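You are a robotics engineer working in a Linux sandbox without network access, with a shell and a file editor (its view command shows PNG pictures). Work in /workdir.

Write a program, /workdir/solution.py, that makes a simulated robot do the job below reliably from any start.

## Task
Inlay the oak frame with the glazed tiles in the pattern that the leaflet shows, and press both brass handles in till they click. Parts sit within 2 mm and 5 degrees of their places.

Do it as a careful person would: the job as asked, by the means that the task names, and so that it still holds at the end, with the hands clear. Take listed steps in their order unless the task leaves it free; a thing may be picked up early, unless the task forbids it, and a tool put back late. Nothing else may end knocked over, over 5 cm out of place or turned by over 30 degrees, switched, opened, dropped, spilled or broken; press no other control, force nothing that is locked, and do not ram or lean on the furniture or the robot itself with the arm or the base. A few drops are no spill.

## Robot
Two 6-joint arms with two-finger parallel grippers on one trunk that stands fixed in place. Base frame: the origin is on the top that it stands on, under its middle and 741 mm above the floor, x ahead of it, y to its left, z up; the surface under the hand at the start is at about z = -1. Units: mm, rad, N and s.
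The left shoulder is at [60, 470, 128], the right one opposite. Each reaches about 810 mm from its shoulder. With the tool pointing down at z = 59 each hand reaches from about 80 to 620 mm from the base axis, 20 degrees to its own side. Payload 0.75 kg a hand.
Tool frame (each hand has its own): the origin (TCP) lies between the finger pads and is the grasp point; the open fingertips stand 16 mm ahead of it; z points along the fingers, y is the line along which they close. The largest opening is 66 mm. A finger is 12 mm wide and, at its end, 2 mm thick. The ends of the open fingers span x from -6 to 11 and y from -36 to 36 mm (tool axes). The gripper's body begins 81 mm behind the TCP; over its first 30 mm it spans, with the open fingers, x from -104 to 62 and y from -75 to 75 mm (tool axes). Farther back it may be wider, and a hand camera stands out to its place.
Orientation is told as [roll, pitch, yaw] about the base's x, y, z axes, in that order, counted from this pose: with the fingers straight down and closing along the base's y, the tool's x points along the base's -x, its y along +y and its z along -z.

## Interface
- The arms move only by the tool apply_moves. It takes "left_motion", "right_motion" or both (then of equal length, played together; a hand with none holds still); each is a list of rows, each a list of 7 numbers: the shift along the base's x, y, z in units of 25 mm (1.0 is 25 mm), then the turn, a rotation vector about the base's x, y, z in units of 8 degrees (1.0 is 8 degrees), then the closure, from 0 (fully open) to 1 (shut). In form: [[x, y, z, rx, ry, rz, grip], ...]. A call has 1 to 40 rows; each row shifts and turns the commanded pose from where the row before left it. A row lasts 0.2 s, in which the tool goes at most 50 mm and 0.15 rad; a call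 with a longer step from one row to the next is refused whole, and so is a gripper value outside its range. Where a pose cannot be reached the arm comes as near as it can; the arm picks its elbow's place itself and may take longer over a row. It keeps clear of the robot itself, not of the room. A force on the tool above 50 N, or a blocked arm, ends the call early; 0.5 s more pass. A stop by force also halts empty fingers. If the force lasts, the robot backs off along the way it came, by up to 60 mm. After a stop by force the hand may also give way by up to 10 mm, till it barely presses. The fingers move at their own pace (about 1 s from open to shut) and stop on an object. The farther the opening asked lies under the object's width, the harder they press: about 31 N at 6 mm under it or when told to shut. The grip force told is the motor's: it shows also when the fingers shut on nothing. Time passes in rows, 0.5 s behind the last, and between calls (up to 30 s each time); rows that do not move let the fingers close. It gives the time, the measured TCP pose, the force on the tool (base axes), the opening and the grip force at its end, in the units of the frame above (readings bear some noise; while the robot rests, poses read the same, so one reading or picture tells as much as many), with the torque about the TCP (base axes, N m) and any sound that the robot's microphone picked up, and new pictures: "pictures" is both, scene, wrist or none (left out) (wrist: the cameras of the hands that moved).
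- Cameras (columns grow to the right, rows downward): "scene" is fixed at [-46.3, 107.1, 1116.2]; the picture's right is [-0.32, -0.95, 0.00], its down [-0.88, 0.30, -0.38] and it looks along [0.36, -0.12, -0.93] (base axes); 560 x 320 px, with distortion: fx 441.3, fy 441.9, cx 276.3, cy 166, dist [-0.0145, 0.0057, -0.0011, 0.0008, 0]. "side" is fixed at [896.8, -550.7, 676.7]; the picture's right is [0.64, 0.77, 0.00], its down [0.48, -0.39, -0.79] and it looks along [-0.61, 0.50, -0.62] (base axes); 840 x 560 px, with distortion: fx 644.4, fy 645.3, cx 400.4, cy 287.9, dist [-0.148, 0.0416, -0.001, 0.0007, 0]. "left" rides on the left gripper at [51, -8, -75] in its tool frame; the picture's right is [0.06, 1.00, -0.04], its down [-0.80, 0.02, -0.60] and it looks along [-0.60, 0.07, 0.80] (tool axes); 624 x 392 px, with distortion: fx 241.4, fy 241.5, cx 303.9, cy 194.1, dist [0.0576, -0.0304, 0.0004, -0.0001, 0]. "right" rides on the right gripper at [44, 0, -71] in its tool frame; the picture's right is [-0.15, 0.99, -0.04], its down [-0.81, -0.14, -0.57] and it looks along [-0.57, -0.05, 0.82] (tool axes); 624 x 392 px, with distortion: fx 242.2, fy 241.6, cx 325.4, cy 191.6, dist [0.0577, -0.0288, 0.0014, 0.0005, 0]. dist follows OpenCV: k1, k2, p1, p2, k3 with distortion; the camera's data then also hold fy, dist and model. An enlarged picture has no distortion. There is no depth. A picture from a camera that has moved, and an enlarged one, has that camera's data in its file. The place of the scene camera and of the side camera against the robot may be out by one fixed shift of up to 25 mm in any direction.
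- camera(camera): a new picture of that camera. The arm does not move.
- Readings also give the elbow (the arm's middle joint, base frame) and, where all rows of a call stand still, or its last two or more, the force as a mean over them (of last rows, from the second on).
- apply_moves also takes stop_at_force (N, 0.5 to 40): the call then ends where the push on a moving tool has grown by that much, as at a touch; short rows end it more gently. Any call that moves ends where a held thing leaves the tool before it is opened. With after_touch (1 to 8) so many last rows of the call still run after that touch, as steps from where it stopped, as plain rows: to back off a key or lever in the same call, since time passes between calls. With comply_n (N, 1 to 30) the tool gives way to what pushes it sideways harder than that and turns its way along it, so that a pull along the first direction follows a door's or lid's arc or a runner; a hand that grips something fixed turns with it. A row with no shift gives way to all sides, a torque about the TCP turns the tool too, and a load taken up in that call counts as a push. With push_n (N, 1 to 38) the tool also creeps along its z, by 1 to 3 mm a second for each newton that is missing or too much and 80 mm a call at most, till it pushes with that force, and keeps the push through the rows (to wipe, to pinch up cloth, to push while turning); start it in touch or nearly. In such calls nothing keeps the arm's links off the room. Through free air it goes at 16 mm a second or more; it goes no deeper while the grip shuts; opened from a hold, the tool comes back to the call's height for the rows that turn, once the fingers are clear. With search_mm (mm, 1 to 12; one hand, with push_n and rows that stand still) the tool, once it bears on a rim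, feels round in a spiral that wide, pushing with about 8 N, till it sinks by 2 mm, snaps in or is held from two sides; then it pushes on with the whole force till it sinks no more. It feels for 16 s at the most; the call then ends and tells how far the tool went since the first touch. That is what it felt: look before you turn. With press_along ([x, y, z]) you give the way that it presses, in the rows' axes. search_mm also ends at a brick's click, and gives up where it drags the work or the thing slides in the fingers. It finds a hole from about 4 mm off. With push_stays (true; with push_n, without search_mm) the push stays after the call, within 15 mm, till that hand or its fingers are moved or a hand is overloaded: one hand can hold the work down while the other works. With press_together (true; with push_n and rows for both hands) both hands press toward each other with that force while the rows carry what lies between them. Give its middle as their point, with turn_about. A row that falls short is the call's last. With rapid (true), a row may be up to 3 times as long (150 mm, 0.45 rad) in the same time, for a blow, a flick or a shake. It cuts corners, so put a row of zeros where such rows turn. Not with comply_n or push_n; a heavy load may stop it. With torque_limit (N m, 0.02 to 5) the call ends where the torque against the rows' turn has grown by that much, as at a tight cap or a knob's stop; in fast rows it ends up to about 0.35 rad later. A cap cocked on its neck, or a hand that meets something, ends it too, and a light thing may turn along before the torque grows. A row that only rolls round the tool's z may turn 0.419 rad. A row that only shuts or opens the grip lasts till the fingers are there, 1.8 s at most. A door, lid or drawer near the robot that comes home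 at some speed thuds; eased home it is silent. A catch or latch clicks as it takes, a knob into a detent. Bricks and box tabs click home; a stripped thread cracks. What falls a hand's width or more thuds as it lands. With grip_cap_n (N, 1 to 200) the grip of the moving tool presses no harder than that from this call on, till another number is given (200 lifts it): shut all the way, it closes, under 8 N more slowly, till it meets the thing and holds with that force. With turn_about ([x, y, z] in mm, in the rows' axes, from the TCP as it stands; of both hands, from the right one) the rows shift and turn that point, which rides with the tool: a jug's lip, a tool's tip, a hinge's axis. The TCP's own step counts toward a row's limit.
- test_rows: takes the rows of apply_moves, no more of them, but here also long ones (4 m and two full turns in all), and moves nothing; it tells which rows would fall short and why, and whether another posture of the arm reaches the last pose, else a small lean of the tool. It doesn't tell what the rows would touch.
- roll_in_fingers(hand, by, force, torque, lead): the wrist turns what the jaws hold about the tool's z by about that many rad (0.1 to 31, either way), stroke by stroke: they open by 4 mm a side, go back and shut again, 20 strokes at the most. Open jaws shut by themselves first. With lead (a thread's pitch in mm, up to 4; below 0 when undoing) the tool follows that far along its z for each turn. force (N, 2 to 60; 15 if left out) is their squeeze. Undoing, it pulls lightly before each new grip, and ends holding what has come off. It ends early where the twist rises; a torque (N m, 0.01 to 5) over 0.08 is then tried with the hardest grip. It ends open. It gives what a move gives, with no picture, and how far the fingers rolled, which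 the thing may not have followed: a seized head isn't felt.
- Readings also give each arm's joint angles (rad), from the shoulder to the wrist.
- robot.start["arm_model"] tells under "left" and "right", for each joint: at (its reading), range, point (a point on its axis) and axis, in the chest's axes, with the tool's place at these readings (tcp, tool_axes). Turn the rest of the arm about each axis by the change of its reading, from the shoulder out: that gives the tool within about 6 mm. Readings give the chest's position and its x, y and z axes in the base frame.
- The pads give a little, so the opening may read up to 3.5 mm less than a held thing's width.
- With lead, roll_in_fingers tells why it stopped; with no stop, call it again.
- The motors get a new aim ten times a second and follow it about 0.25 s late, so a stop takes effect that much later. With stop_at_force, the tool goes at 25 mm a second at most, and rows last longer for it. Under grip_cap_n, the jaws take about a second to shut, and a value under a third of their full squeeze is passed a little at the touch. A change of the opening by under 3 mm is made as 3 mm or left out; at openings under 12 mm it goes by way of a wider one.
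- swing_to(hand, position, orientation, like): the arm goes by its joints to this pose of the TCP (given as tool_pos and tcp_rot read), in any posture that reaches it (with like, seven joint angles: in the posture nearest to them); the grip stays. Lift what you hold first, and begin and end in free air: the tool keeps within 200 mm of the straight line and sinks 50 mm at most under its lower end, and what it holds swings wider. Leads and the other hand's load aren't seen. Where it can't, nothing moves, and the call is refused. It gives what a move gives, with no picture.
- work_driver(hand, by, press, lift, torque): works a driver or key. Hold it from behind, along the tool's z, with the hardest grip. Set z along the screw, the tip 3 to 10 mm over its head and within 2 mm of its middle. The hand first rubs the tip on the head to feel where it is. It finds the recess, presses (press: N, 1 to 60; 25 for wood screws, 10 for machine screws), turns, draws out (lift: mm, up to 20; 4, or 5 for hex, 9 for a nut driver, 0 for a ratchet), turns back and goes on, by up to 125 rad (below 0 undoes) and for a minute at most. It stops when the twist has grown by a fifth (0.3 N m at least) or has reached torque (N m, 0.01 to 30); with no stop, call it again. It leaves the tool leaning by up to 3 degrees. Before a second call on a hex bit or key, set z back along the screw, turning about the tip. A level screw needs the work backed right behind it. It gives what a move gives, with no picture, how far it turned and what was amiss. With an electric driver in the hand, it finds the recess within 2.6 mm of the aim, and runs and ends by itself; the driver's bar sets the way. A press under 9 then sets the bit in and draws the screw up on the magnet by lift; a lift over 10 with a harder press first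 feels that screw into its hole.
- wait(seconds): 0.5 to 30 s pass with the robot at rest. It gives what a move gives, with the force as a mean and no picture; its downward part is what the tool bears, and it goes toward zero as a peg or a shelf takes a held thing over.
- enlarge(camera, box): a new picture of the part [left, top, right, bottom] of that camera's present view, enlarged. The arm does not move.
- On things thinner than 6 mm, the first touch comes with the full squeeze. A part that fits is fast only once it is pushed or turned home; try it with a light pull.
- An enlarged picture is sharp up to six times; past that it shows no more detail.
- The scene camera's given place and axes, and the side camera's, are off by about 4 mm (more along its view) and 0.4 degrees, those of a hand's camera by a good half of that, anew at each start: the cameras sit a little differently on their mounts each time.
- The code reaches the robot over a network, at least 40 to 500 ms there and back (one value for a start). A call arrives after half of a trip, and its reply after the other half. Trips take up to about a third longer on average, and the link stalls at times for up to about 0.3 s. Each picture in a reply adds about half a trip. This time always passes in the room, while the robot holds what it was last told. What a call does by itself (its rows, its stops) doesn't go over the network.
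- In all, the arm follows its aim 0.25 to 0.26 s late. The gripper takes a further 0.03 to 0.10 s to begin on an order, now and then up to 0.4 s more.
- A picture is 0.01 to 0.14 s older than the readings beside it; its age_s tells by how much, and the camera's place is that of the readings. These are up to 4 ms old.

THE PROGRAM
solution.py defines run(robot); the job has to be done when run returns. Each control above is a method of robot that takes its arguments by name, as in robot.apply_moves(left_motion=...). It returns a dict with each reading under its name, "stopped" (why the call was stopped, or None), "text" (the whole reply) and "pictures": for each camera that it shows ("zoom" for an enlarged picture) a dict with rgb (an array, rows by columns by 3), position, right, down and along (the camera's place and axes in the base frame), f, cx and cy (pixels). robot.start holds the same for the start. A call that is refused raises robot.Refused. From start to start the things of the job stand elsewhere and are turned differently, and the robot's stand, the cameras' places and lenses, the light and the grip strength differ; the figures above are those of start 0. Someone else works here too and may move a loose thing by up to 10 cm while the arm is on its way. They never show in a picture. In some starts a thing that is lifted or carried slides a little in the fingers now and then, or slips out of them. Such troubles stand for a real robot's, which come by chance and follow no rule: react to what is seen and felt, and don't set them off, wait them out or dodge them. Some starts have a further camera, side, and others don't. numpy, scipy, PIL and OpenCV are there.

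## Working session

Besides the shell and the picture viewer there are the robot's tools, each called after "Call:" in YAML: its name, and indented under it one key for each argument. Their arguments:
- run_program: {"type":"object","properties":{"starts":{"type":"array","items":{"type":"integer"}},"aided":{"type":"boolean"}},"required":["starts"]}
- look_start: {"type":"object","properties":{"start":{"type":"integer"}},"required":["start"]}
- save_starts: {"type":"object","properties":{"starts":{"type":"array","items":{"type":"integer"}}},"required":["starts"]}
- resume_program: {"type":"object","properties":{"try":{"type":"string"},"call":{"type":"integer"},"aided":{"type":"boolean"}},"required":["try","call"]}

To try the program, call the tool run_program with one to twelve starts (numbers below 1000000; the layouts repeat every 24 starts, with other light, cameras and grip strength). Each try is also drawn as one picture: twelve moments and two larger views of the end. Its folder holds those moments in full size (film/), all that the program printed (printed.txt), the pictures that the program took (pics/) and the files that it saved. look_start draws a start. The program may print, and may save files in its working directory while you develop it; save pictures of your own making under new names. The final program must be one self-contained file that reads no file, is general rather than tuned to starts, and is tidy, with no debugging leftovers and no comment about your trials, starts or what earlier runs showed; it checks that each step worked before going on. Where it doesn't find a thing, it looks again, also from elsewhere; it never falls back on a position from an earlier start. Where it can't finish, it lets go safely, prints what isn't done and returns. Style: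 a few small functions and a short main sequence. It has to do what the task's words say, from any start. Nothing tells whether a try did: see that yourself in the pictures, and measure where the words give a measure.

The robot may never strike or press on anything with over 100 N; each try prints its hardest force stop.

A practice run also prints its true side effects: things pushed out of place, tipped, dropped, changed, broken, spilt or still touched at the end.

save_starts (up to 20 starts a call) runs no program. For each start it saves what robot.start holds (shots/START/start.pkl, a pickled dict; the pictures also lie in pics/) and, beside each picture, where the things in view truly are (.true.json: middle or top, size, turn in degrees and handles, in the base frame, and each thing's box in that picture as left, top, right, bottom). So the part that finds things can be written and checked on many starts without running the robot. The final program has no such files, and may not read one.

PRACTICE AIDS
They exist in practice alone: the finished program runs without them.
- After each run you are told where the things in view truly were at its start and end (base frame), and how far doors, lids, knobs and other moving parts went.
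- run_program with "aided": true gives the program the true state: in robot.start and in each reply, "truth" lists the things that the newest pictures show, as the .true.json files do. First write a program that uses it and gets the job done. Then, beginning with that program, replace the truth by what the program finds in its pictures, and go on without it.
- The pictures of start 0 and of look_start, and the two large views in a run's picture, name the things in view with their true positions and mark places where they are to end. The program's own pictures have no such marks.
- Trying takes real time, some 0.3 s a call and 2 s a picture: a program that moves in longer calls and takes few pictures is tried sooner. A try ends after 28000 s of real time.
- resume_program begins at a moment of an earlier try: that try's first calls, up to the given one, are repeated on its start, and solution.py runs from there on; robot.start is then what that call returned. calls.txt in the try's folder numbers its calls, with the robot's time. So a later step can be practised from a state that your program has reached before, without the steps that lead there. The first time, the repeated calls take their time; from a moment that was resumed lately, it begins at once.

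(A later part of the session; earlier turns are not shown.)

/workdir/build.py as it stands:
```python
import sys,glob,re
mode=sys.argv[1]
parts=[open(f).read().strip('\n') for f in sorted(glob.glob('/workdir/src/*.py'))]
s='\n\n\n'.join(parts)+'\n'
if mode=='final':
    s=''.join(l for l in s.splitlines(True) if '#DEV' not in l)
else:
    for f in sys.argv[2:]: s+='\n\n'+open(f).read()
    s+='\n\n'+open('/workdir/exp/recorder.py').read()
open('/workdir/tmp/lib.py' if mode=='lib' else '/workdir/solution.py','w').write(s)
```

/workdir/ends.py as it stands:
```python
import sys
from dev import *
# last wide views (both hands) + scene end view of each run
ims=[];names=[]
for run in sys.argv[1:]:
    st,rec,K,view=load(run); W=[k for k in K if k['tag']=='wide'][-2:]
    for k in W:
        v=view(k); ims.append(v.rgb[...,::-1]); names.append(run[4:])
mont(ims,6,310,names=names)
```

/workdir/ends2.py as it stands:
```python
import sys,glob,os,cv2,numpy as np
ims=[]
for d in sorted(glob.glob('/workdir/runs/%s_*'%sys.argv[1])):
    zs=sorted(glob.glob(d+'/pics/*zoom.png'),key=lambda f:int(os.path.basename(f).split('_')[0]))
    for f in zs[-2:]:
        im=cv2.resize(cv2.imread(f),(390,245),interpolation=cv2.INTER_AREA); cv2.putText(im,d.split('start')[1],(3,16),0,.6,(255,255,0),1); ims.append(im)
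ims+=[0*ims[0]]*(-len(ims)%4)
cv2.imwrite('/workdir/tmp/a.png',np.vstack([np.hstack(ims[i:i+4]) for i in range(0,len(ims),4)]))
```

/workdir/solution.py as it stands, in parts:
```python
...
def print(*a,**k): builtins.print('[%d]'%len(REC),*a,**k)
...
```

```bash
cd /workdir && cp tmp/final_027.py solution.py; for d in runs/029_*; do echo "== $d"; grep -E "Trying again|Not done|All tiles|Stopped|Traceback|out of reach|click" $d/printed.txt | cut -c1-230; echo turned down: $(grep -c "turned down" $d/printed.txt); done; python3 ends.py 029
```

```text
== runs/029_start211
[416] Trying again: the left arm was stopped: stopped in row 7 (left hand): the held thing left the tool; the commanded pose is now the measured one
[781] Trying again: the large triangle was lost from sight
[929] Trying again: the left arm was stopped: stopped in row 8 (left hand): the held thing left the tool; the commanded pose is now the measured one
[1032] Trying again: the small triangle was not gripped well
[1318] Home: brass handle at [133.   0.], with a click
[1440] Home: brass handle at [-133.    0.], with a click
[1458] All tiles are laid and both handles are in.
turned down: 5
== runs/029_start212
[584] Trying again: a large triangle is not where it was seen
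[1129] Home: brass handle at [133.   0.], with a click
[1209] Home: brass handle at [-133.    0.], with a click
[1227] All tiles are laid and both handles are in.
turned down: 1
== runs/029_start213
[228] Trying again: the right arm was stopped: stopped in row 14 (right hand): the held thing left the tool; the commanded pose is now the measured one
[1040] Home: brass handle at [133.   0.], with a click
[1122] Home: brass handle at [-133.    0.], with a click
[1140] All tiles are laid and both handles are in.
turned down: 1
== runs/029_start215
[135] Trying again: the square was lost from sight
[838] Trying again: a large triangle is not where it was seen
[1177] Trying again: the handle was not gripped well
[1284] Home: brass handle at [-133.    0.], with a click
[1305] Trying again: the handle was not gripped well
[1425] Home: brass handle at [133.   0.], with a click
[1443] All tiles are laid and both handles are in.
turned down: 10
== runs/029_start216
[1165] Home: brass handle at [-133.    0.], with a click
[1271] Home: brass handle at [133.   0.], with a click
[1289] All tiles are laid and both handles are in.
turned down: 0
== runs/029_start217
[1009] Home: brass handle at [133.   0.], with a click
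[1104] Home: brass handle at [-133.    0.], with a click
[1122] All tiles are laid and both handles are in.
turned down: 0
== runs/029_start218
[200] Trying again: the left arm was stopped: stopped in row 7 (left hand): the held thing left the tool; the commanded pose is now the measured one
[1228] Home: brass handle at [133.   0.], with a click
[1331] Home: brass handle at [-133.    0.], with a click
[1349] All tiles are laid and both handles are in.
turned down: 0
== runs/029_start219
[393] Trying again: the left arm was stopped: stopped in row 13 (left hand): the held thing left the tool; the commanded pose is now the measured one
[1156] Home: brass handle at [133.   0.], with a click
[1213] Home: brass handle at [-133.    0.], with a click
[1231] All tiles are laid and both handles are in.
turned down: 0
== runs/029_start220
[1036] Home: brass handle at [-133.    0.], with a click
[1138] Home: brass handle at [133.   0.], with a click
[1156] All tiles are laid and both handles are in.
turned down: 0
== runs/029_start222
[996] Home: brass handle at [133.   0.], with a click
[1078] Home: brass handle at [-133.    0.], with a click
[1096] All tiles are laid and both handles are in.
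turned down: 0
```

View /workdir/tmp/a.png

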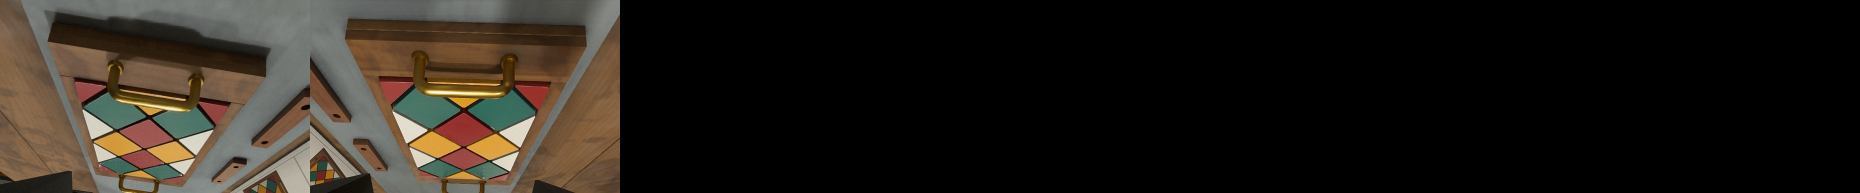

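```bash
cd /workdir && python3 ends2.py 029 && cp tmp/a.png tmp/ends029.png
```

```text
(no output)
```

View /workdir/tmp/ends029.png

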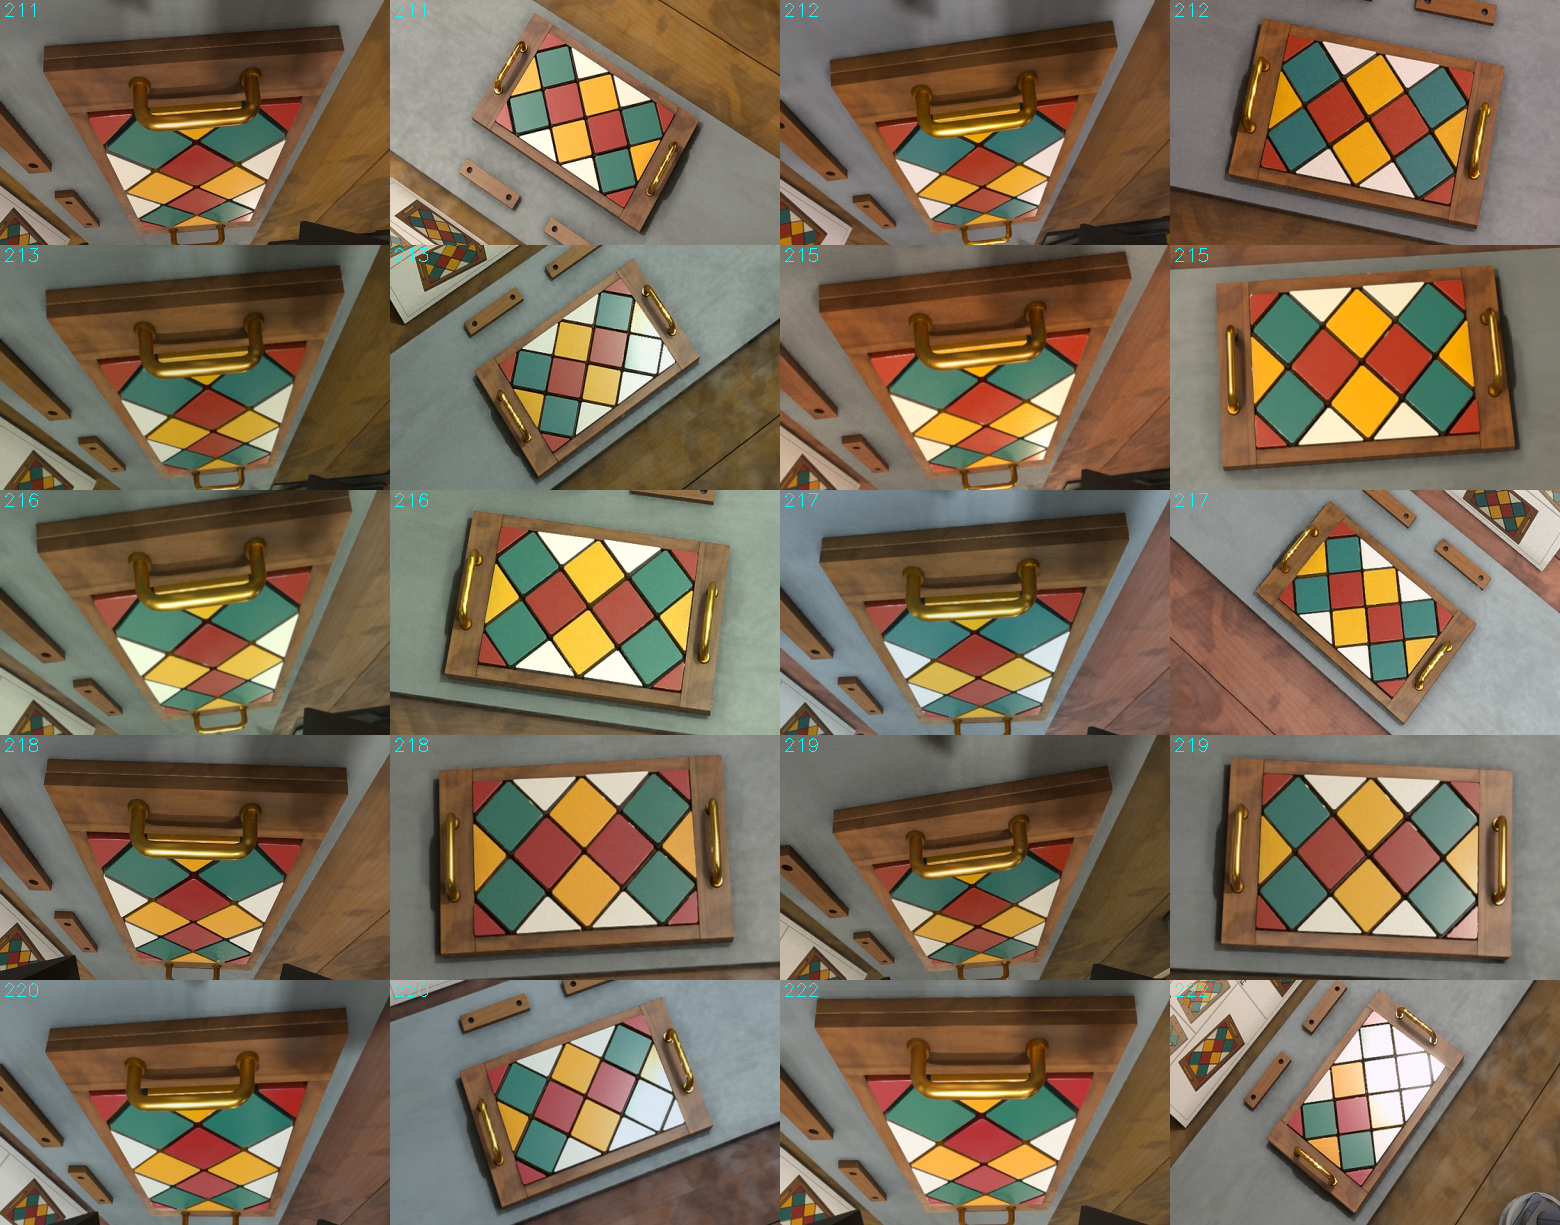

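```bash
cd /workdir && python3 build.py final && cp solution.py tmp/final_030.py && python3 -m py_compile solution.py && awk 'length>120' solution.py | wc -l && grep -c -E "DEV|pickle|truth" solution.py; diff tmp/final_027.py solution.py | grep -c '^[<>]'
```

```text
0
0
33
```

Call:
run_program:
  starts: [223,225,226,227,232,233,234,238,236,228]

```text
start 223: the program ran to its end; ended at 1427 s after 1359 calls; force stops 0; side effects: none; picture: runs/030_start223/film.png
truly, at the start (base frame, mm): red square tile middle [416.0, -416.0, 16.0], turned 34.0 degrees; red square tile middle [426.0, -560.0, 4.0], turned -175.0 degrees; yellow square tile middle [248.0, -381.0, 16.0], turned 33.0 degrees; yellow square tile middle [354.0, 282.0, 16.0], turned 96.0 degrees; teal square tile middle [286.0, 367.0, 16.0], turned -92.0 degrees; teal square tile middle [151.0, 282.0, 12.0], turned -50.0 degrees; teal square tile middle [235.0, 152.0, 16.0], turned -167.0 degrees; teal square tile middle [386.0, -242.0, 16.0], turned 91.0 degrees; white large triangle tile middle [522.0, -331.0, 16.0], turned -143.0 degrees; white large triangle tile middle [474.0, 262.0, 16.0], turned -138.0 degrees; white large triangle tile middle [319.0, -366.0, 16.0], turned -77.0 degrees; white large triangle tile middle [229.0, 237.0, 16.0], turned 79.0 degrees; yellow large triangle tile middle [557.0, -393.0, 4.0], turned 25.0 degrees; yellow large triangle tile middle [491.0, -70.0, 16.0], turned 66.0 degrees; red small triangle tile middle [468.0, -248.0, 16.0], turned -165.0 degrees; red small triangle tile middle [455.0, 339.0, 16.0], turned -57.0 degrees
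truly, at the end (base frame, mm): red square tile middle [311.0, -96.0, 26.0], turned 50.0 degrees; red square tile middle [305.0, -20.0, 26.0], turned -130.0 degrees; yellow square tile middle [270.0, -62.0, 26.0], turned 50.0 degrees; yellow square tile middle [346.0, -54.0, 26.0], turned 140.0 degrees; teal square tile middle [277.0, -137.0, 26.0], turned 50.0 degrees; teal square tile middle [263.0, 14.0, 26.0], turned -40.0 degrees; teal square tile middle [339.0, 20.0, 26.0], turned -130.0 degrees; teal square tile middle [351.0, -131.0, 26.0], turned 50.0 degrees; white large triangle tile middle [253.0, -101.0, 26.0], turned -85.0 degrees; white large triangle tile middle [247.0, -25.0, 26.0], turned -85.0 degrees; white large triangle tile middle [369.0, -92.0, 26.0], turned 95.0 degrees; white large triangle tile middle [362.0, -16.0, 26.0], turned 95.0 degrees; yellow large triangle tile middle [299.0, 37.0, 26.0], turned -176.0 degrees; yellow large triangle tile middle [316.0, -154.0, 26.0], turned 4.0 degrees; red small triangle tile middle [375.0, -149.0, 26.0], turned 94.0 degrees; red small triangle tile middle [257.0, -160.0, 26.0], turned 5.0 degrees
Home: red square at [-38.   0.]
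Home: red square at [38.  0.]
Trying again: the right arm was stopped: stopped in row 10 (right hand): the held thing left the tool; the commanded pose is now the measured one
Home: yellow square at [ 0. 38.]
Trying again: a square is not where it was seen
Home: yellow square at [  0. -38.]
Home: teal square at [76. 38.]
Home: teal square at [-76. -38.]
Home: teal square at [ 76. -38.]
Home: teal square at [-76.  38.]
Trying again: the left arm was stopped: stopped in row 4 (left hand): the held thing left the tool; the commanded pose is now the measured one
Home: white large triangle at [ 38. -58.]
Trying again: the large triangle was lost from sight
Home: white large triangle at [-38.  58.]
Home: white large triangle at [38. 58.]
Home: white large triangle at [-38. -58.]
Home: yellow large triangle at [-96.   0.]
Home: yellow large triangle at [96.  0.]
Home: red small triangle at [104.  66.]
Home: red small triangle at [104. -66.]
Home: red small triangle at [-104.   66.]
Home: red small triangle at [-104.  -66.]
Home: brass handle at [133.   0.], with a click
Home: brass handle at [-133.    0.], with a click
All tiles are laid and both handles are in.

start 225: the program ran to its end; ended at 1376 s after 1286 calls; force stops 0; side effects: none; picture: runs/030_start225/film.png
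truly, at the start (base frame, mm): red square tile middle [508.0, -429.0, 4.0], turned -45.0 degrees; red square tile middle [216.0, 459.0, 16.0], turned -133.0 degrees; yellow square tile middle [471.0, -250.0, 16.0], turned -86.0 degrees; yellow square tile middle [265.0, -334.0, 16.0], turned -164.0 degrees; teal square tile middle [307.0, -153.0, 16.0], turned -86.0 degrees; teal square tile middle [223.0, 296.0, 16.0], turned -144.0 degrees; teal square tile middle [347.0, 464.0, 16.0], turned -108.0 degrees; teal square tile middle [308.0, 365.0, 16.0], turned -1.0 degrees; white large triangle tile middle [401.0, -269.0, 16.0], turned 93.0 degrees; white large triangle tile middle [316.0, 261.0, 16.0], turned 42.0 degrees; white large triangle tile middle [119.0, -292.0, 4.0], turned -14.0 degrees; white large triangle tile middle [51.0, 334.0, 4.0], turned -24.0 degrees; yellow large triangle tile middle [345.0, -343.0, 16.0], turned 32.0 degrees; yellow large triangle tile middle [416.0, 390.0, 16.0], turned 105.0 degrees; red small triangle tile middle [405.0, -137.0, 16.0], turned 85.0 degrees; red small triangle tile middle [154.0, 249.0, 13.0], turned -96.0 degrees
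truly, at the end (base frame, mm): red square tile middle [292.0, 24.0, 26.0], turned -43.0 degrees; red square tile middle [289.0, 101.0, 26.0], turned -133.0 degrees; yellow square tile middle [253.0, 61.0, 26.0], turned -43.0 degrees; yellow square tile middle [328.0, 64.0, 26.0], turned -133.0 degrees; teal square tile middle [255.0, -14.0, 26.0], turned -133.0 degrees; teal square tile middle [326.0, 139.0, 26.0], turned -133.0 degrees; teal square tile middle [250.0, 137.0, 26.0], turned -133.0 degrees; teal square tile middle [331.0, -12.0, 26.0], turned -44.0 degrees; white large triangle tile middle [235.0, 23.0, 26.0], turned -88.0 degrees; white large triangle tile middle [232.0, 99.0, 26.0], turned -88.0 degrees; white large triangle tile middle [349.0, 26.0, 26.0], turned 92.0 degrees; white large triangle tile middle [348.0, 102.0, 26.0], turned 92.0 degrees; yellow large triangle tile middle [294.0, -33.0, 26.0], turned 2.0 degrees; yellow large triangle tile middle [288.0, 158.0, 26.0], turned -178.0 degrees; red small triangle tile middle [353.0, -32.0, 26.0], turned 92.0 degrees; red small triangle tile middle [228.0, 157.0, 26.0], turned -88.0 degrees
Home: red square at [-38.   0.]
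Trying again: the square was lost from sight
Home: red square at [38.  0.]
Home: yellow square at [ 0. 38.]
Home: yellow square at [  0. -38.]
Home: teal square at [-76.  38.]
Home: teal square at [ 76. -38.]
Home: teal square at [76. 38.]
Home: teal square at [-76. -38.]
Home: white large triangle at [38. 58.]
Home: white large triangle at [-38.  58.]
Home: white large triangle at [-38. -58.]
Home: white large triangle at [ 38. -58.]
Home: yellow large triangle at [96.  0.]
Home: yellow large triangle at [-96.   0.]
Home: red small triangle at [-104.  -66.]
Home: red small triangle at [-104.   66.]
Home: red small triangle at [104. -66.]
Home: red small triangle at [104.  66.]
Home: brass handle at [-133.    0.], with a click
Home: brass handle at [133.   0.], with a click
All tiles are laid and both handles are in.

start 226: the program ran to its end; ended at 1772 s after 1273 calls; force stops 0; side effects: none; picture: runs/030_start226/film.png
truly, at the start (base frame, mm): red square tile middle [296.0, 256.0, 10.0], turned -82.0 degrees; red square tile middle [541.0, -463.0, 6.0], turned -60.0 degrees; yellow square tile middle [212.0, -360.0, 10.0], turned -127.0 degrees; yellow square tile middle [374.0, -259.0, 10.0], turned 61.0 degrees; teal square tile middle [434.0, 266.0, 10.0], turned 73.0 degrees; teal square tile middle [229.0, 298.0, 10.0], turned 70.0 degrees; teal square tile middle [213.0, 405.0, 10.0], turned 172.0 degrees; teal square tile middle [345.0, -327.0, 10.0], turned 71.0 degrees; white large triangle tile middle [367.0, -549.0, -2.0], turned 136.0 degrees; white large triangle tile middle [371.0, 354.0, 10.0], turned 169.0 degrees; white large triangle tile middle [302.0, 194.0, 10.0], turned 55.0 degrees; white large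 triangle tile middle [123.0, 305.0, -2.0], turned -16.0 degrees; yellow large triangle tile middle [431.0, -513.0, -2.0], turned 99.0 degrees; yellow large triangle tile middle [241.0, -471.0, 10.0], turned -155.0 degrees; red small triangle tile middle [467.0, -206.0, 10.0], turned -156.0 degrees; red small triangle tile middle [409.0, 427.0, 10.0], turned -12.0 degrees
truly, at the end (base frame, mm): red square tile middle [290.0, 2.0, 20.0], turned -40.0 degrees; red square tile middle [297.0, -73.0, 20.0], turned -39.0 degrees; yellow square tile middle [255.0, -39.0, 20.0], turned -130.0 degrees; yellow square tile middle [331.0, -31.0, 20.0], turned 50.0 degrees; teal square tile middle [248.0, 37.0, 20.0], turned 49.0 degrees; teal square tile middle [324.0, 44.0, 20.0], turned 51.0 degrees; teal square tile middle [263.0, -114.0, 20.0], turned -39.0 degrees; teal square tile middle [339.0, -107.0, 20.0], turned 50.0 degrees; white large triangle tile middle [355.0, -69.0, 20.0], turned 95.0 degrees; white large triangle tile middle [348.0, 8.0, 20.0], turned 95.0 degrees; white large triangle tile middle [240.0, -78.0, 20.0], turned -85.0 degrees; white large triangle tile middle [232.0, -2.0, 20.0], turned -85.0 degrees; yellow large triangle tile middle [285.0, 61.0, 20.0], turned -175.0 degrees; yellow large triangle tile middle [302.0, -130.0, 20.0], turned 5.0 degrees; red small triangle tile middle [226.0, 55.0, 20.0], turned -85.0 degrees; red small triangle tile middle [342.0, 67.0, 20.0], turned -175.0 degrees
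Home: red square at [38.  0.]
Home: red square at [-38.   0.]
Home: yellow square at [ 0. 38.]
Home: yellow square at [  0. -38.]
Home: teal square at [76. 38.]
Home: teal square at [ 76. -38.]
Home: teal square at [-76.  38.]
Home: teal square at [-76. -38.]
Home: white large triangle at [38. 58.]
Home: white large triangle at [ 38. -58.]
Home: white large triangle at [-38.  58.]
Home: white large triangle at [-38. -58.]
Home: yellow large triangle at [-96.   0.]
Home: yellow large triangle at [96.  0.]
Home: red small triangle at [104.  66.]
Home: red small triangle at [-104.  -66.]
Home: red small triangle at [104. -66.]
Trying again: the small triangle was not gripped well
Home: red small triangle at [-104.   66.]
Home: brass handle at [-133.    0.], with a click
Home: brass handle at [133.   0.], with a click
All tiles are laid and both handles are in.

start 227: the program ran to its end; ended at 1304 s after 1186 calls; force stops 0; side effects: none; picture: runs/030_start227/film.png
truly, at the start (base frame, mm): red square tile middle [386.0, -433.0, 3.0], turned -157.0 degrees; red square tile middle [393.0, -261.0, 15.0], turned -83.0 degrees; yellow square tile middle [281.0, 372.0, 15.0], turned 55.0 degrees; yellow square tile middle [339.0, -150.0, 15.0], turned 112.0 degrees; teal square tile middle [182.0, -272.0, 3.0], turned -12.0 degrees; teal square tile middle [499.0, 390.0, 15.0], turned -143.0 degrees; teal square tile middle [248.0, 300.0, 15.0], turned 78.0 degrees; teal square tile middle [403.0, 367.0, 15.0], turned 167.0 degrees; white large triangle tile middle [490.0, -422.0, 3.0], turned -174.0 degrees; white large triangle tile middle [332.0, 430.0, 15.0], turned -84.0 degrees; white large triangle tile middle [258.0, -371.0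, 15.0], turned 54.0 degrees; white large triangle tile middle [199.0, 421.0, 15.0], turned 75.0 degrees; yellow large triangle tile middle [542.0, -286.0, 3.0], turned 131.0 degrees; yellow large triangle tile middle [355.0, 264.0, 15.0], turned -97.0 degrees; red small triangle tile middle [467.0, -118.0, 15.0], turned -139.0 degrees; red small triangle tile middle [466.0, 444.0, 15.0], turned -178.0 degrees
truly, at the end (base frame, mm): red square tile middle [320.0, 38.0, 25.0], turned -134.0 degrees; red square tile middle [319.0, 113.0, 25.0], turned 136.0 degrees; yellow square tile middle [358.0, 76.0, 25.0], turned 46.0 degrees; yellow square tile middle [282.0, 76.0, 25.0], turned 136.0 degrees; teal square tile middle [283.0, 0.0, 25.0], turned 46.0 degrees; teal square tile middle [358.0, 1.0, 25.0], turned 136.0 degrees; teal square tile middle [356.0, 152.0, 25.0], turned 136.0 degrees; teal square tile middle [281.0, 151.0, 25.0], turned 136.0 degrees; white large triangle tile middle [262.0, 37.0, 25.0], turned -89.0 degrees; white large triangle tile middle [378.0, 114.0, 25.0], turned 91.0 degrees; white large triangle tile middle [378.0, 39.0, 25.0], turned 91.0 degrees; white large triangle tile middle [261.0, 113.0, 25.0], turned -89.0 degrees; yellow large triangle tile middle [321.0, -20.0, 25.0], turned 1.0 degrees; yellow large triangle tile middle [318.0, 171.0, 25.0], turned -179.0 degrees; red small triangle tile middle [262.0, -22.0, 25.0], turned 0.0 degrees; red small triangle tile middle [378.0, 174.0, 25.0], turned -179.0 degrees
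Home: red square at [-38.   0.]
Home: red square at [38.  0.]
Home: yellow square at [ 0. 38.]
Home: yellow square at [  0. -38.]
Home: teal square at [-76.  38.]
Home: teal square at [ 76. -38.]
Home: teal square at [76. 38.]
Home: teal square at [-76. -38.]
Home: white large triangle at [38. 58.]
Home: white large triangle at [-38.  58.]
Home: white large triangle at [-38. -58.]
Home: white large triangle at [ 38. -58.]
Home: yellow large triangle at [96.  0.]
Home: yellow large triangle at [-96.   0.]
Home: red small triangle at [-104.   66.]
Home: red small triangle at [104.  66.]
Home: red small triangle at [104. -66.]
Home: red small triangle at [-104.  -66.]
Trying again: the handle was not gripped well
Home: brass handle at [133.   0.], with a click
Home: brass handle at [-133.    0.], with a click
All tiles are laid and both handles are in.

start 232: the program ran to its end; ended at 1449 s after 1203 calls; force stops 0; side effects: none; picture: runs/030_start232/film.png
truly, at the start (base frame, mm): red square tile middle [532.0, -253.0, 4.0], turned -157.0 degrees; red square tile middle [375.0, -277.0, 10.0], turned 84.0 degrees; yellow square tile middle [528.0, 346.0, 10.0], turned 99.0 degrees; yellow square tile middle [293.0, 268.0, 10.0], turned -8.0 degrees; teal square tile middle [117.0, -172.0, -2.0], turned 71.0 degrees; teal square tile middle [215.0, 414.0, 5.0], turned 162.0 degrees; teal square tile middle [372.0, -146.0, 10.0], turned -8.0 degrees; teal square tile middle [454.0, 451.0, 10.0], turned 34.0 degrees; white large triangle tile middle [379.0, -443.0, -2.0], turned 169.0 degrees; white large triangle tile middle [362.0, 268.0, 10.0], turned 152.0 degrees; white large triangle tile middle [358.0, 469.0, 10.0], turned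 -168.0 degrees; white large triangle tile middle [134.0, 313.0, -2.0], turned 103.0 degrees; yellow large triangle tile middle [498.0, -331.0, 10.0], turned -37.0 degrees; yellow large triangle tile middle [219.0, -267.0, 10.0], turned -55.0 degrees; red small triangle tile middle [447.0, -131.0, 10.0], turned 108.0 degrees; red small triangle tile middle [430.0, 320.0, 10.0], turned -169.0 degrees
truly, at the end (base frame, mm): red square tile middle [332.0, 98.0, 20.0], turned -137.0 degrees; red square tile middle [329.0, 21.0, 20.0], turned 132.0 degrees; yellow square tile middle [368.0, 59.0, 20.0], turned 133.0 degrees; yellow square tile middle [292.0, 62.0, 20.0], turned -48.0 degrees; teal square tile middle [365.0, -17.0, 20.0], turned 43.0 degrees; teal square tile middle [296.0, 137.0, 20.0], turned 42.0 degrees; teal square tile middle [289.0, -14.0, 20.0], turned 42.0 degrees; teal square tile middle [372.0, 134.0, 20.0], turned 43.0 degrees; white large triangle tile middle [271.0, 25.0, 20.0], turned -93.0 degrees; white large triangle tile middle [390.0, 95.0, 20.0], turned 88.0 degrees; white large triangle tile middle [386.0, 20.0, 20.0], turned 87.0 degrees; white large triangle tile middle [274.0, 101.0, 20.0], turned -92.0 degrees; yellow large triangle tile middle [334.0, 156.0, 20.0], turned 178.0 degrees; yellow large triangle tile middle [326.0, -36.0, 20.0], turned -3.0 degrees; red small triangle tile middle [384.0, -39.0, 20.0], turned 87.0 degrees; red small triangle tile middle [394.0, 154.0, 20.0], turned 178.0 degrees
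Home: red square at [-38.   0.]
Trying again: the right arm was stopped: stopped in row 4 (right hand): the held thing left the tool; the commanded pose is now the measured one
Home: red square at [38.  0.]
Home: yellow square at [ 0. 38.]
Home: yellow square at [  0. -38.]
Home: teal square at [76. 38.]
Home: teal square at [-76.  38.]
Home: teal square at [ 76. -38.]
Home: teal square at [-76. -38.]
Home: white large triangle at [ 38. -58.]
Home: white large triangle at [38. 58.]
Home: white large triangle at [-38.  58.]
Home: white large triangle at [-38. -58.]
Home: yellow large triangle at [-96.   0.]
Home: yellow large triangle at [96.  0.]
Home: red small triangle at [104. -66.]
Home: red small triangle at [-104.  -66.]
Home: red small triangle at [104.  66.]
Home: red small triangle at [-104.   66.]
Home: brass handle at [-133.    0.], with a click
Home: brass handle at [133.   0.], with a click
All tiles are laid and both handles are in.

start 233: the program ran to its end; ended at 2387 s after 1561 calls; force stops 0; side effects: none; picture: runs/030_start233/film.png
truly, at the start (base frame, mm): red square tile middle [332.0, -416.0, 14.0], turned -9.0 degrees; red square tile middle [417.0, -455.0, 10.0], turned -78.0 degrees; yellow square tile middle [456.0, 420.0, 14.0], turned -169.0 degrees; yellow square tile middle [331.0, -175.0, 14.0], turned 172.0 degrees; teal square tile middle [202.0, -339.0, 14.0], turned -54.0 degrees; teal square tile middle [95.0, 295.0, 2.0], turned 100.0 degrees; teal square tile middle [202.0, 225.0, 11.0], turned 37.0 degrees; teal square tile middle [379.0, 421.0, 14.0], turned -7.0 degrees; white large triangle tile middle [400.0, 276.0, 14.0], turned 27.0 degrees; white large triangle tile middle [295.0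, 463.0, 14.0], turned 134.0 degrees; white large triangle tile middle [167.0, -240.0, 9.0], turned 84.0 degrees; white large triangle tile middle [356.0, 191.0, 14.0], turned 179.0 degrees; yellow large triangle tile middle [481.0, -385.0, 10.0], turned 12.0 degrees; yellow large triangle tile middle [295.0, -268.0, 14.0], turned 112.0 degrees; red small triangle tile middle [472.0, -177.0, 14.0], turned -121.0 degrees; red small triangle tile middle [494.0, 247.0, 14.0], turned 169.0 degrees
truly, at the end (base frame, mm): red square tile middle [312.0, 53.0, 24.0], turned 40.0 degrees; red square tile middle [306.0, -22.0, 24.0], turned -50.0 degrees; yellow square tile middle [271.0, 18.0, 24.0], turned -140.0 degrees; yellow square tile middle [347.0, 13.0, 24.0], turned 130.0 degrees; teal square tile middle [264.0, -57.0, 24.0], turned -50.0 degrees; teal square tile middle [353.0, 88.0, 24.0], turned 131.0 degrees; teal square tile middle [278.0, 94.0, 24.0], turned 130.0 degrees; teal square tile middle [340.0, -64.0, 24.0], turned -49.0 degrees; white large triangle tile middle [254.0, 58.0, 24.0], turned -95.0 degrees; white large triangle tile middle [248.0, -17.0, 24.0], turned -95.0 degrees; white large triangle tile middle [363.0, -28.0, 24.0], turned 85.0 degrees; white large triangle tile middle [371.0, 48.0, 24.0], turned 85.0 degrees; yellow large triangle tile middle [316.0, 111.0, 24.0], turned 175.0 degrees; yellow large triangle tile middle [299.0, -81.0, 24.0], turned -5.0 degrees; red small triangle tile middle [242.0, -76.0, 24.0], turned -6.0 degrees; red small triangle tile middle [258.0, 116.0, 24.0], turned -95.0 degrees
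Trying again: a square is not where it was seen
Home: red square at [-38.   0.]
Home: red square at [38.  0.]
Trying again: the square was lost from sight
Home: yellow square at [ 0. 38.]
Trying again: the square was lost from sight
Home: yellow square at [  0. -38.]
Home: teal square at [76. 38.]
Home: teal square at [-76.  38.]
Home: teal square at [ 76. -38.]
Home: teal square at [-76. -38.]
Home: white large triangle at [-38. -58.]
Home: white large triangle at [ 38. -58.]
Home: white large triangle at [38. 58.]
Home: white large triangle at [-38.  58.]
Home: yellow large triangle at [-96.   0.]
Home: yellow large triangle at [96.  0.]
Home: red small triangle at [104. -66.]
Home: red small triangle at [-104.   66.]
Trying again: the small triangle could not be lined up
Home: red small triangle at [104.  66.]
Home: red small triangle at [-104.  -66.]
Home: brass handle at [133.   0.], with a click
Home: brass handle at [-133.    0.], with a click
All tiles are laid and both handles are in.

start 234: the program ran to its end; ended at 1346 s after 1248 calls; force stops 0; side effects: none; picture: runs/030_start234/film.png
truly, at the start (base frame, mm): red square tile middle [393.0, -359.0, 11.0], turned 136.0 degrees; red square tile middle [225.0, -263.0, 11.0], turned 90.0 degrees; yellow square tile middle [490.0, 449.0, 7.0], turned 26.0 degrees; yellow square tile middle [255.0, 342.0, 11.0], turned -49.0 degrees; teal square tile middle [501.0, -369.0, 11.0], turned -149.0 degrees; teal square tile middle [342.0, -184.0, 11.0], turned -144.0 degrees; teal square tile middle [204.0, 234.0, 11.0], turned -29.0 degrees; teal square tile middle [334.0, 427.0, 11.0], turned -4.0 degrees; white large triangle tile middle [339.0, -302.0, 11.0], turned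 -40.0 degrees; white large triangle tile middle [421.0, 339.0, 11.0], turned -67.0 degrees; white large triangle tile middle [258.0, -371.0, 11.0], turned -120.0 degrees; white large triangle tile middle [340.0, 245.0, 11.0], turned 124.0 degrees; yellow large triangle tile middle [534.0, -307.0, -1.0], turned 132.0 degrees; yellow large triangle tile middle [202.0, 389.0, 11.0], turned -167.0 degrees; red small triangle tile middle [436.0, -112.0, 11.0], turned -111.0 degrees; red small triangle tile middle [380.0, 489.0, 11.0], turned -131.0 degrees
truly, at the end (base frame, mm): red square tile middle [299.0, 82.0, 21.0], turned 46.0 degrees; red square tile middle [301.0, 6.0, 21.0], turned 47.0 degrees; yellow square tile middle [339.0, 45.0, 21.0], turned -43.0 degrees; yellow square tile middle [263.0, 43.0, 21.0], turned -43.0 degrees; teal square tile middle [265.0, -32.0, 21.0], turned -133.0 degrees; teal square tile middle [341.0, -31.0, 21.0], turned -134.0 degrees; teal square tile middle [260.0, 118.0, 21.0], turned -43.0 degrees; teal square tile middle [337.0, 121.0, 21.0], turned -43.0 degrees; white large triangle tile middle [359.0, 7.0, 21.0], turned 92.0 degrees; white large triangle tile middle [242.0, 81.0, 21.0], turned -88.0 degrees; white large triangle tile middle [244.0, 4.0, 21.0], turned -89.0 degrees; white large triangle tile middle [357.0, 84.0, 21.0], turned 91.0 degrees; yellow large triangle tile middle [303.0, -52.0, 21.0], turned 1.0 degrees; yellow large triangle tile middle [298.0, 140.0, 21.0], turned -179.0 degrees; red small triangle tile middle [362.0, -51.0, 21.0], turned 92.0 degrees; red small triangle tile middle [240.0, 140.0, 21.0], turned -88.0 degrees
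Trying again: the right arm was stopped: stopped in row 10 (right hand): the held thing left the tool; the commanded pose is now the measured one
Home: red square at [-38.   0.]
Trying again: the right arm was stopped: stopped in row 10 (right hand): the held thing left the tool; the commanded pose is now the measured one
Home: red square at [38.  0.]
Home: yellow square at [ 0. 38.]
Home: yellow square at [  0. -38.]
Home: teal square at [76. 38.]
Trying again: the right arm was stopped: stopped in row 11 (right hand): the held thing left the tool; the commanded pose is now the measured one
Home: teal square at [-76.  38.]
Home: teal square at [ 76. -38.]
Home: teal square at [-76. -38.]
Home: white large triangle at [38. 58.]
Home: white large triangle at [ 38. -58.]
Home: white large triangle at [-38.  58.]
Home: white large triangle at [-38. -58.]
Home: yellow large triangle at [96.  0.]
Home: yellow large triangle at [-96.   0.]
Home: red small triangle at [104. -66.]
Home: red small triangle at [-104.   66.]
Home: red small triangle at [104.  66.]
Home: red small triangle at [-104.  -66.]
Home: brass handle at [-133.    0.], with a click
Home: brass handle at [133.   0.], with a click
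All tiles are laid and both handles are in.

start 238: the program ran to its end; ended at 1306 s after 1291 calls; force stops 0; side effects: none; picture: runs/030_start238/film.png
truly, at the start (base frame, mm): red square tile middle [513.0, -426.0, 11.0], turned -54.0 degrees; red square tile middle [332.0, -521.0, 13.0], turned 180.0 degrees; yellow square tile middle [300.0, 366.0, 16.0], turned 135.0 degrees; yellow square tile middle [243.0, -414.0, 16.0], turned 149.0 degrees; teal square tile middle [301.0, -279.0, 16.0], turned 98.0 degrees; teal square tile middle [105.0, 306.0, 4.0], turned -176.0 degrees; teal square tile middle [214.0, 136.0, 16.0], turned 22.0 degrees; teal square tile middle [306.0, 240.0, 16.0], turned -108.0 degrees; white large triangle tile middle [351.0, 161.0, 16.0], turned 36.0 degrees; white large triangle tile middle [430.0, 232.0, 16.0], turned 37.0 degrees; white large triangle tile middle [229.0, -487.0, 16.0], turned -71.0 degrees; white large triangle tile middle [214.0, 236.0, 16.0], turned -21.0 degrees; yellow large triangle tile middle [458.0, -511.0, 16.0], turned -131.0 degrees; yellow large triangle tile middle [344.0, -393.0, 16.0], turned 100.0 degrees; red small triangle tile middle [415.0, -299.0, 16.0], turned 84.0 degrees; red small triangle tile middle [454.0, 323.0, 16.0], turned 105.0 degrees
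truly, at the end (base frame, mm): red square tile middle [291.0, -103.0, 26.0], turned -44.0 degrees; red square tile middle [289.0, -26.0, 26.0], turned -44.0 degrees; yellow square tile middle [252.0, -65.0, 26.0], turned 137.0 degrees; yellow square tile middle [328.0, -64.0, 26.0], turned 136.0 degrees; teal square tile middle [254.0, -141.0, 26.0], turned 136.0 degrees; teal square tile middle [326.0, 13.0, 26.0], turned 136.0 degrees; teal square tile middle [250.0, 11.0, 26.0], turned -44.0 degrees; teal square tile middle [329.0, -140.0, 26.0], turned 137.0 degrees; white large triangle tile middle [347.0, -25.0, 26.0], turned 91.0 degrees; white large triangle tile middle [232.0, -28.0, 26.0], turned -89.0 degrees; white large triangle tile middle [349.0, -100.0, 26.0], turned 91.0 degrees; white large triangle tile middle [232.0, -105.0, 26.0], turned -89.0 degrees; yellow large triangle tile middle [287.0, 32.0, 26.0], turned -179.0 degrees; yellow large triangle tile middle [292.0, -160.0, 26.0], turned 2.0 degrees; red small triangle tile middle [352.0, -160.0, 26.0], turned 92.0 degrees; red small triangle tile middle [347.0, 33.0, 26.0], turned -179.0 degrees
Home: red square at [-38.   0.]
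Home: red square at [38.  0.]
Home: yellow square at [ 0. 38.]
Home: yellow square at [  0. -38.]
Home: teal square at [-76.  38.]
Home: teal square at [76. 38.]
Home: teal square at [ 76. -38.]
Home: teal square at [-76. -38.]
Home: white large triangle at [ 38. -58.]
Home: white large triangle at [38. 58.]
Home: white large triangle at [-38.  58.]
Home: white large triangle at [-38. -58.]
Home: yellow large triangle at [-96.   0.]
Home: yellow large triangle at [96.  0.]
Home: red small triangle at [-104.  -66.]
Home: red small triangle at [104.  66.]
Home: red small triangle at [104. -66.]
Home: red small triangle at [-104.   66.]
Home: brass handle at [-133.    0.], with a click
Home: brass handle at [133.   0.], with a click
All tiles are laid and both handles are in.

start 236: the program ran to its end; ended at 1664 s after 1360 calls; force stops 0; side effects: none; picture: runs/030_start236/film.png
truly, at the start (base frame, mm): red square tile middle [425.0, -288.0, 10.0], turned 77.0 degrees; red square tile middle [330.0, 446.0, 10.0], turned -114.0 degrees; yellow square tile middle [312.0, -350.0, 10.0], turned 71.0 degrees; yellow square tile middle [238.0, 276.0, 10.0], turned 56.0 degrees; teal square tile middle [150.0, -229.0, 4.0], turned 64.0 degrees; teal square tile middle [45.0, 287.0, -2.0], turned 140.0 degrees; teal square tile middle [302.0, -185.0, 10.0], turned -39.0 degrees; teal square tile middle [498.0, 429.0, 8.0], turned 160.0 degrees; white large triangle tile middle [378.0, 240.0, 10.0], turned -92.0 degrees; white large triangle tile middle [344.0, 362.0, 10.0], turned 177.0 degrees; white large triangle tile middle [56.0, -278.0, -2.0], turned 172.0 degrees; white large triangle tile middle [147.0, 315.0, -2.0], turned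 -2.0 degrees; yellow large triangle tile middle [462.0, -384.0, 10.0], turned -174.0 degrees; yellow large triangle tile middle [334.0, -263.0, 10.0], turned 164.0 degrees; red small triangle tile middle [394.0, -151.0, 10.0], turned -72.0 degrees; red small triangle tile middle [432.0, 510.0, 7.0], turned -115.0 degrees
truly, at the end (base frame, mm): red square tile middle [292.0, 8.0, 20.0], turned 134.0 degrees; red square tile middle [294.0, 85.0, 20.0], turned -136.0 degrees; yellow square tile middle [332.0, 46.0, 20.0], turned 44.0 degrees; yellow square tile middle [255.0, 47.0, 20.0], turned 44.0 degrees; teal square tile middle [254.0, -29.0, 20.0], turned 44.0 degrees; teal square tile middle [257.0, 122.0, 20.0], turned -136.0 degrees; teal square tile middle [330.0, -30.0, 20.0], turned -46.0 degrees; teal square tile middle [332.0, 122.0, 20.0], turned 134.0 degrees; white large triangle tile middle [237.0, 85.0, 20.0], turned -91.0 degrees; white large triangle tile middle [353.0, 82.0, 20.0], turned 89.0 degrees; white large triangle tile middle [351.0, 7.0, 20.0], turned 88.0 degrees; white large triangle tile middle [234.0, 10.0, 20.0], turned -91.0 degrees; yellow large triangle tile middle [291.0, -49.0, 20.0], turned -1.0 degrees; yellow large triangle tile middle [297.0, 143.0, 20.0], turned 179.0 degrees; red small triangle tile middle [232.0, -50.0, 20.0], turned -1.0 degrees; red small triangle tile middle [354.0, 142.0, 20.0], turned 178.0 degrees
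Home: red square at [-38.   0.]
Home: red square at [38.  0.]
Home: yellow square at [ 0. 38.]
Home: yellow square at [  0. -38.]
Home: teal square at [-76.  38.]
Home: teal square at [-76. -38.]
Home: teal square at [ 76. -38.]
Trying again: the left arm was stopped: stopped in row 14 (left hand): the held thing left the tool; the commanded pose is now the measured one
Home: teal square at [76. 38.]
Home: white large triangle at [38. 58.]
Home: white large triangle at [-38.  58.]
Home: white large triangle at [ 38. -58.]
Trying again: the large triangle could not be lined up
Home: white large triangle at [-38. -58.]
Home: yellow large triangle at [-96.   0.]
Home: yellow large triangle at [96.  0.]
Home: red small triangle at [-104.   66.]
Home: red small triangle at [104.  66.]
Home: red small triangle at [-104.  -66.]
Home: red small triangle at [104. -66.]
Trying again: a handle is not where it was seen
Home: brass handle at [133.   0.], with a click
Home: brass handle at [-133.    0.], with a click
All tiles are laid and both handles are in.

start 228: the program ran to its end; ended at 2405 s after 1381 calls; force stops 0; side effects: none; picture: runs/030_start228/film.png
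truly, at the start (base frame, mm): red square tile middle [305.0, -312.0, 11.0], turned 3.0 degrees; red square tile middle [322.0, -425.0, 7.0], turned 97.0 degrees; yellow square tile middle [351.0, -168.0, 11.0], turned 27.0 degrees; yellow square tile middle [383.0, -371.0, 11.0], turned -102.0 degrees; teal square tile middle [289.0, 422.0, 11.0], turned 133.0 degrees; teal square tile middle [225.0, 359.0, 11.0], turned -4.0 degrees; teal square tile middle [481.0, 501.0, 9.0], turned 49.0 degrees; teal square tile middle [368.0, 406.0, 11.0], turned 13.0 degrees; white large triangle tile middle [483.0, -268.0, 11.0], turned 116.0 degrees; white large triangle tile middle [465.0, -394.0, 11.0], turned -83.0 degrees; white large triangle tile middle [131.0, -309.0, -1.0], turned -121.0 degrees; white large triangle tile middle [137.0, 281.0, -1.0], turned -166.0 degrees; yellow large triangle tile middle [465.0, 420.0, 11.0], turned 14.0 degrees; yellow large triangle tile middle [345.0, 240.0, 11.0], turned -11.0 degrees; red small triangle tile middle [477.0, -135.0, 11.0], turned 48.0 degrees; red small triangle tile middle [316.0, 507.0, 8.0], turned 178.0 degrees
truly, at the end (base frame, mm): red square tile middle [298.0, 5.0, 21.0], turned 45.0 degrees; red square tile middle [299.0, 81.0, 21.0], turned -135.0 degrees; yellow square tile middle [261.0, 43.0, 21.0], turned 45.0 degrees; yellow square tile middle [337.0, 42.0, 21.0], turned -45.0 degrees; teal square tile middle [336.0, -34.0, 21.0], turned 135.0 degrees; teal square tile middle [261.0, 118.0, 21.0], turned -45.0 degrees; teal square tile middle [337.0, 118.0, 21.0], turned -45.0 degrees; teal square tile middle [261.0, -34.0, 21.0], turned -45.0 degrees; white large triangle tile middle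 [240.0, 80.0, 21.0], turned -90.0 degrees; white large triangle tile middle [241.0, 4.0, 21.0], turned -90.0 degrees; white large triangle tile middle [356.0, 4.0, 21.0], turned 90.0 degrees; white large triangle tile middle [356.0, 80.0, 21.0], turned 90.0 degrees; yellow large triangle tile middle [299.0, -53.0, 21.0], turned 0.0 degrees; yellow large triangle tile middle [299.0, 138.0, 21.0], turned 180.0 degrees; red small triangle tile middle [240.0, -54.0, 21.0], turned 0.0 degrees; red small triangle tile middle [240.0, 139.0, 21.0], turned -90.0 degrees
Home: red square at [-38.   0.]
Home: red square at [38.  0.]
Home: yellow square at [ 0. 38.]
Home: yellow square at [  0. -38.]
Home: teal square at [76. 38.]
Home: teal square at [ 76. -38.]
Home: teal square at [-76.  38.]
Home: teal square at [-76. -38.]
Home: white large triangle at [-38.  58.]
Trying again: a large triangle is not where it was seen
Home: white large triangle at [ 38. -58.]
Home: white large triangle at [-38. -58.]
Home: white large triangle at [38. 58.]
Home: yellow large triangle at [96.  0.]
Home: yellow large triangle at [-96.   0.]
Trying again: the small triangle could not be lined up
Home: red small triangle at [104. -66.]
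Home: red small triangle at [-104.   66.]
Home: red small triangle at [-104.  -66.]
Home: red small triangle at [104.  66.]
Home: brass handle at [133.   0.], with a click
Home: brass handle at [-133.    0.], with a click
All tiles are laid and both handles are in.
```

```bash
cd /workdir; python3 ends2.py 030 && cp tmp/a.png tmp/ends030.png; cmp solution.py tmp/final_030.py && cmp solution.py runs/030_start223/solution.py && echo "solution.py is the tested file"
cat runs/030_*/printed.txt | grep "Trying again" | sed -E 's/.*(held thing left the tool).*/\1/; s/(square|large triangle|small triangle|handle)/PART/' | sort | uniq -c; grep -l "held thing left" runs/030_*/printed.txt | wc -l
python3 - <<'EOF'
import numpy as np, solution as S
D={223:"311 -96 50;305 -20 -130;270 -62 50;346 -54 140;277 -137 50;263 14 -40;339 20 -130;351 -131 50;253 -101 -85;247 -25 -85;369 -92 95;362 -16 95;299 37 -176;316 -154 4;375 -149 94;257 -160 5",
225:"292 24 -43;289 101 -133;253 61 -43;328 64 -133;255 -14 -133;326 139 -133;250 137 -133;331 -12 -44;235 23 -88;232 99 -88;349 26 92;348 102 92;294 -33 2;288 158 -178;353 -32 92;228 157 -88",
226:"290 2 -40;297 -73 -39;255 -39 -130;331 -31 50;248 37 49;324 44 51;263 -114 -39;339 -107 50;355 -69 95;348 8 95;240 -78 -85;232 -2 -85;285 61 -175;302 -130 5;226 55 -85;342 67 -175",
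227:"320 38 -134;319 113 136;358 76 46;282 76 136;283 0 46;358 1 136;356 152 136;281 151 136;262 37 -89;378 114 91;378 39 91;261 113 -89;321 -20 1;318 171 -179;262 -22 0;378 174 -179",
232:"332 98 -137;329 21 132;368 59 133;292 62 -48;365 -17 43;296 137 42;289 -14 42;372 134 43;271 25 -93;390 95 88;386 20 87;274 101 -92;334 156 178;326 -36 -3;384 -39 87;394 154 178",
233:"312 53 40;306 -22 -50;271 18 -140;347 13 130;264 -57 -50;353 88 131;278 94 130;340 -64 -49;254 58 -95;248 -17 -95;363 -28 85;371 48 85;316 111 175;299 -81 -5;242 -76 -6;258 116 -95",
234:"299 82 46;301 6 47;339 45 -43;263 43 -43;265 -32 -133;341 -31 -134;260 118 -43;337 121 -43;359 7 92;242 81 -88;244 4 -89;357 84 91;303 -52 1;298 140 -179;362 -51 92;240 140 -88",
238:"291 -103 -44;289 -26 -44;252 -65 137;328 -64 136;254 -141 136;326 13 136;250 11 -44;329 -140 137;347 -25 91;232 -28 -89;349 -100 91;232 -105 -89;287 32 -179;292 -160 2;352 -160 92;347 33 -179",
236:"292 8 134;294 85 -136;332 46 44;255 47 44;254 -29 44;257 122 -136;330 -30 -46;332 122 134;237 85 -91;353 82 89;351 7 88;234 10 -91;291 -49 -1;297 143 179;232 -50 -1;354 142 178",
228:"298 5 45;299 81 -135;261 43 45;337 42 -45;336 -34 135;261 118 -45;337 118 -45;261 -34 -45;240 80 -90;241 4 -90;356 4 90;356 80 90;299 -53 0;299 138 180;240 -54 0;240 139 -90"}
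sg=[(a,b) for a in(-1,1) for b in(-1,1)]
ideal=[(38,0)]*2+[(0,38)]*2+[(76,38)]*4+[(38,58)]*4+[(96,0)]*2+[(97,59)]*2
for k,s in D.items():
    d=np.array([r.split() for r in s.split(';')],float); p=d[:,0]+1j*d[:,1]; c=p[:8].mean(); r=1j
    for _ in range(3):
        q=np.array([min((x*a+1j*y*b for a,b in sg),key=lambda z:abs(c+r*z-w)) for (x,y),w in zip(ideal,p)])
        r=((p-p.mean())*np.conj(q-q.mean())).sum(); r/=abs(r); c=p.mean()-r*q.mean()
    yaw=(d[:,2]-np.degrees(np.angle(r))-np.r_[[45]*8,[0]*8]+45)%90-45
    print(k,'distinct places',len(set(q)),'worst mm %.1f'%abs(c+r*q-p).max(),'worst deg %.1f'%abs(yaw).max())
EOF
```

```text
solution.py is the tested file
      4 Trying again: a PART is not where it was seen
      3 Trying again: the PART could not be lined up
      4 Trying again: the PART was lost from sight
      2 Trying again: the PART was not gripped well
      7 held thing left the tool
4
223 distinct places 16 worst mm 1.1 worst deg 0.9
225 distinct places 16 worst mm 1.1 worst deg 0.9
226 distinct places 16 worst mm 1.5 worst deg 1.4
227 distinct places 16 worst mm 1.0 worst deg 0.7
232 distinct places 16 worst mm 1.2 worst deg 0.6
233 distinct places 16 worst mm 1.6 worst deg 1.1
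234 distinct places 16 worst mm 1.3 worst deg 0.5
238 distinct places 16 worst mm 1.5 worst deg 0.6
236 distinct places 16 worst mm 1.6 worst deg 0.7
228 distinct places 16 worst mm 0.9 worst deg 0.1
```

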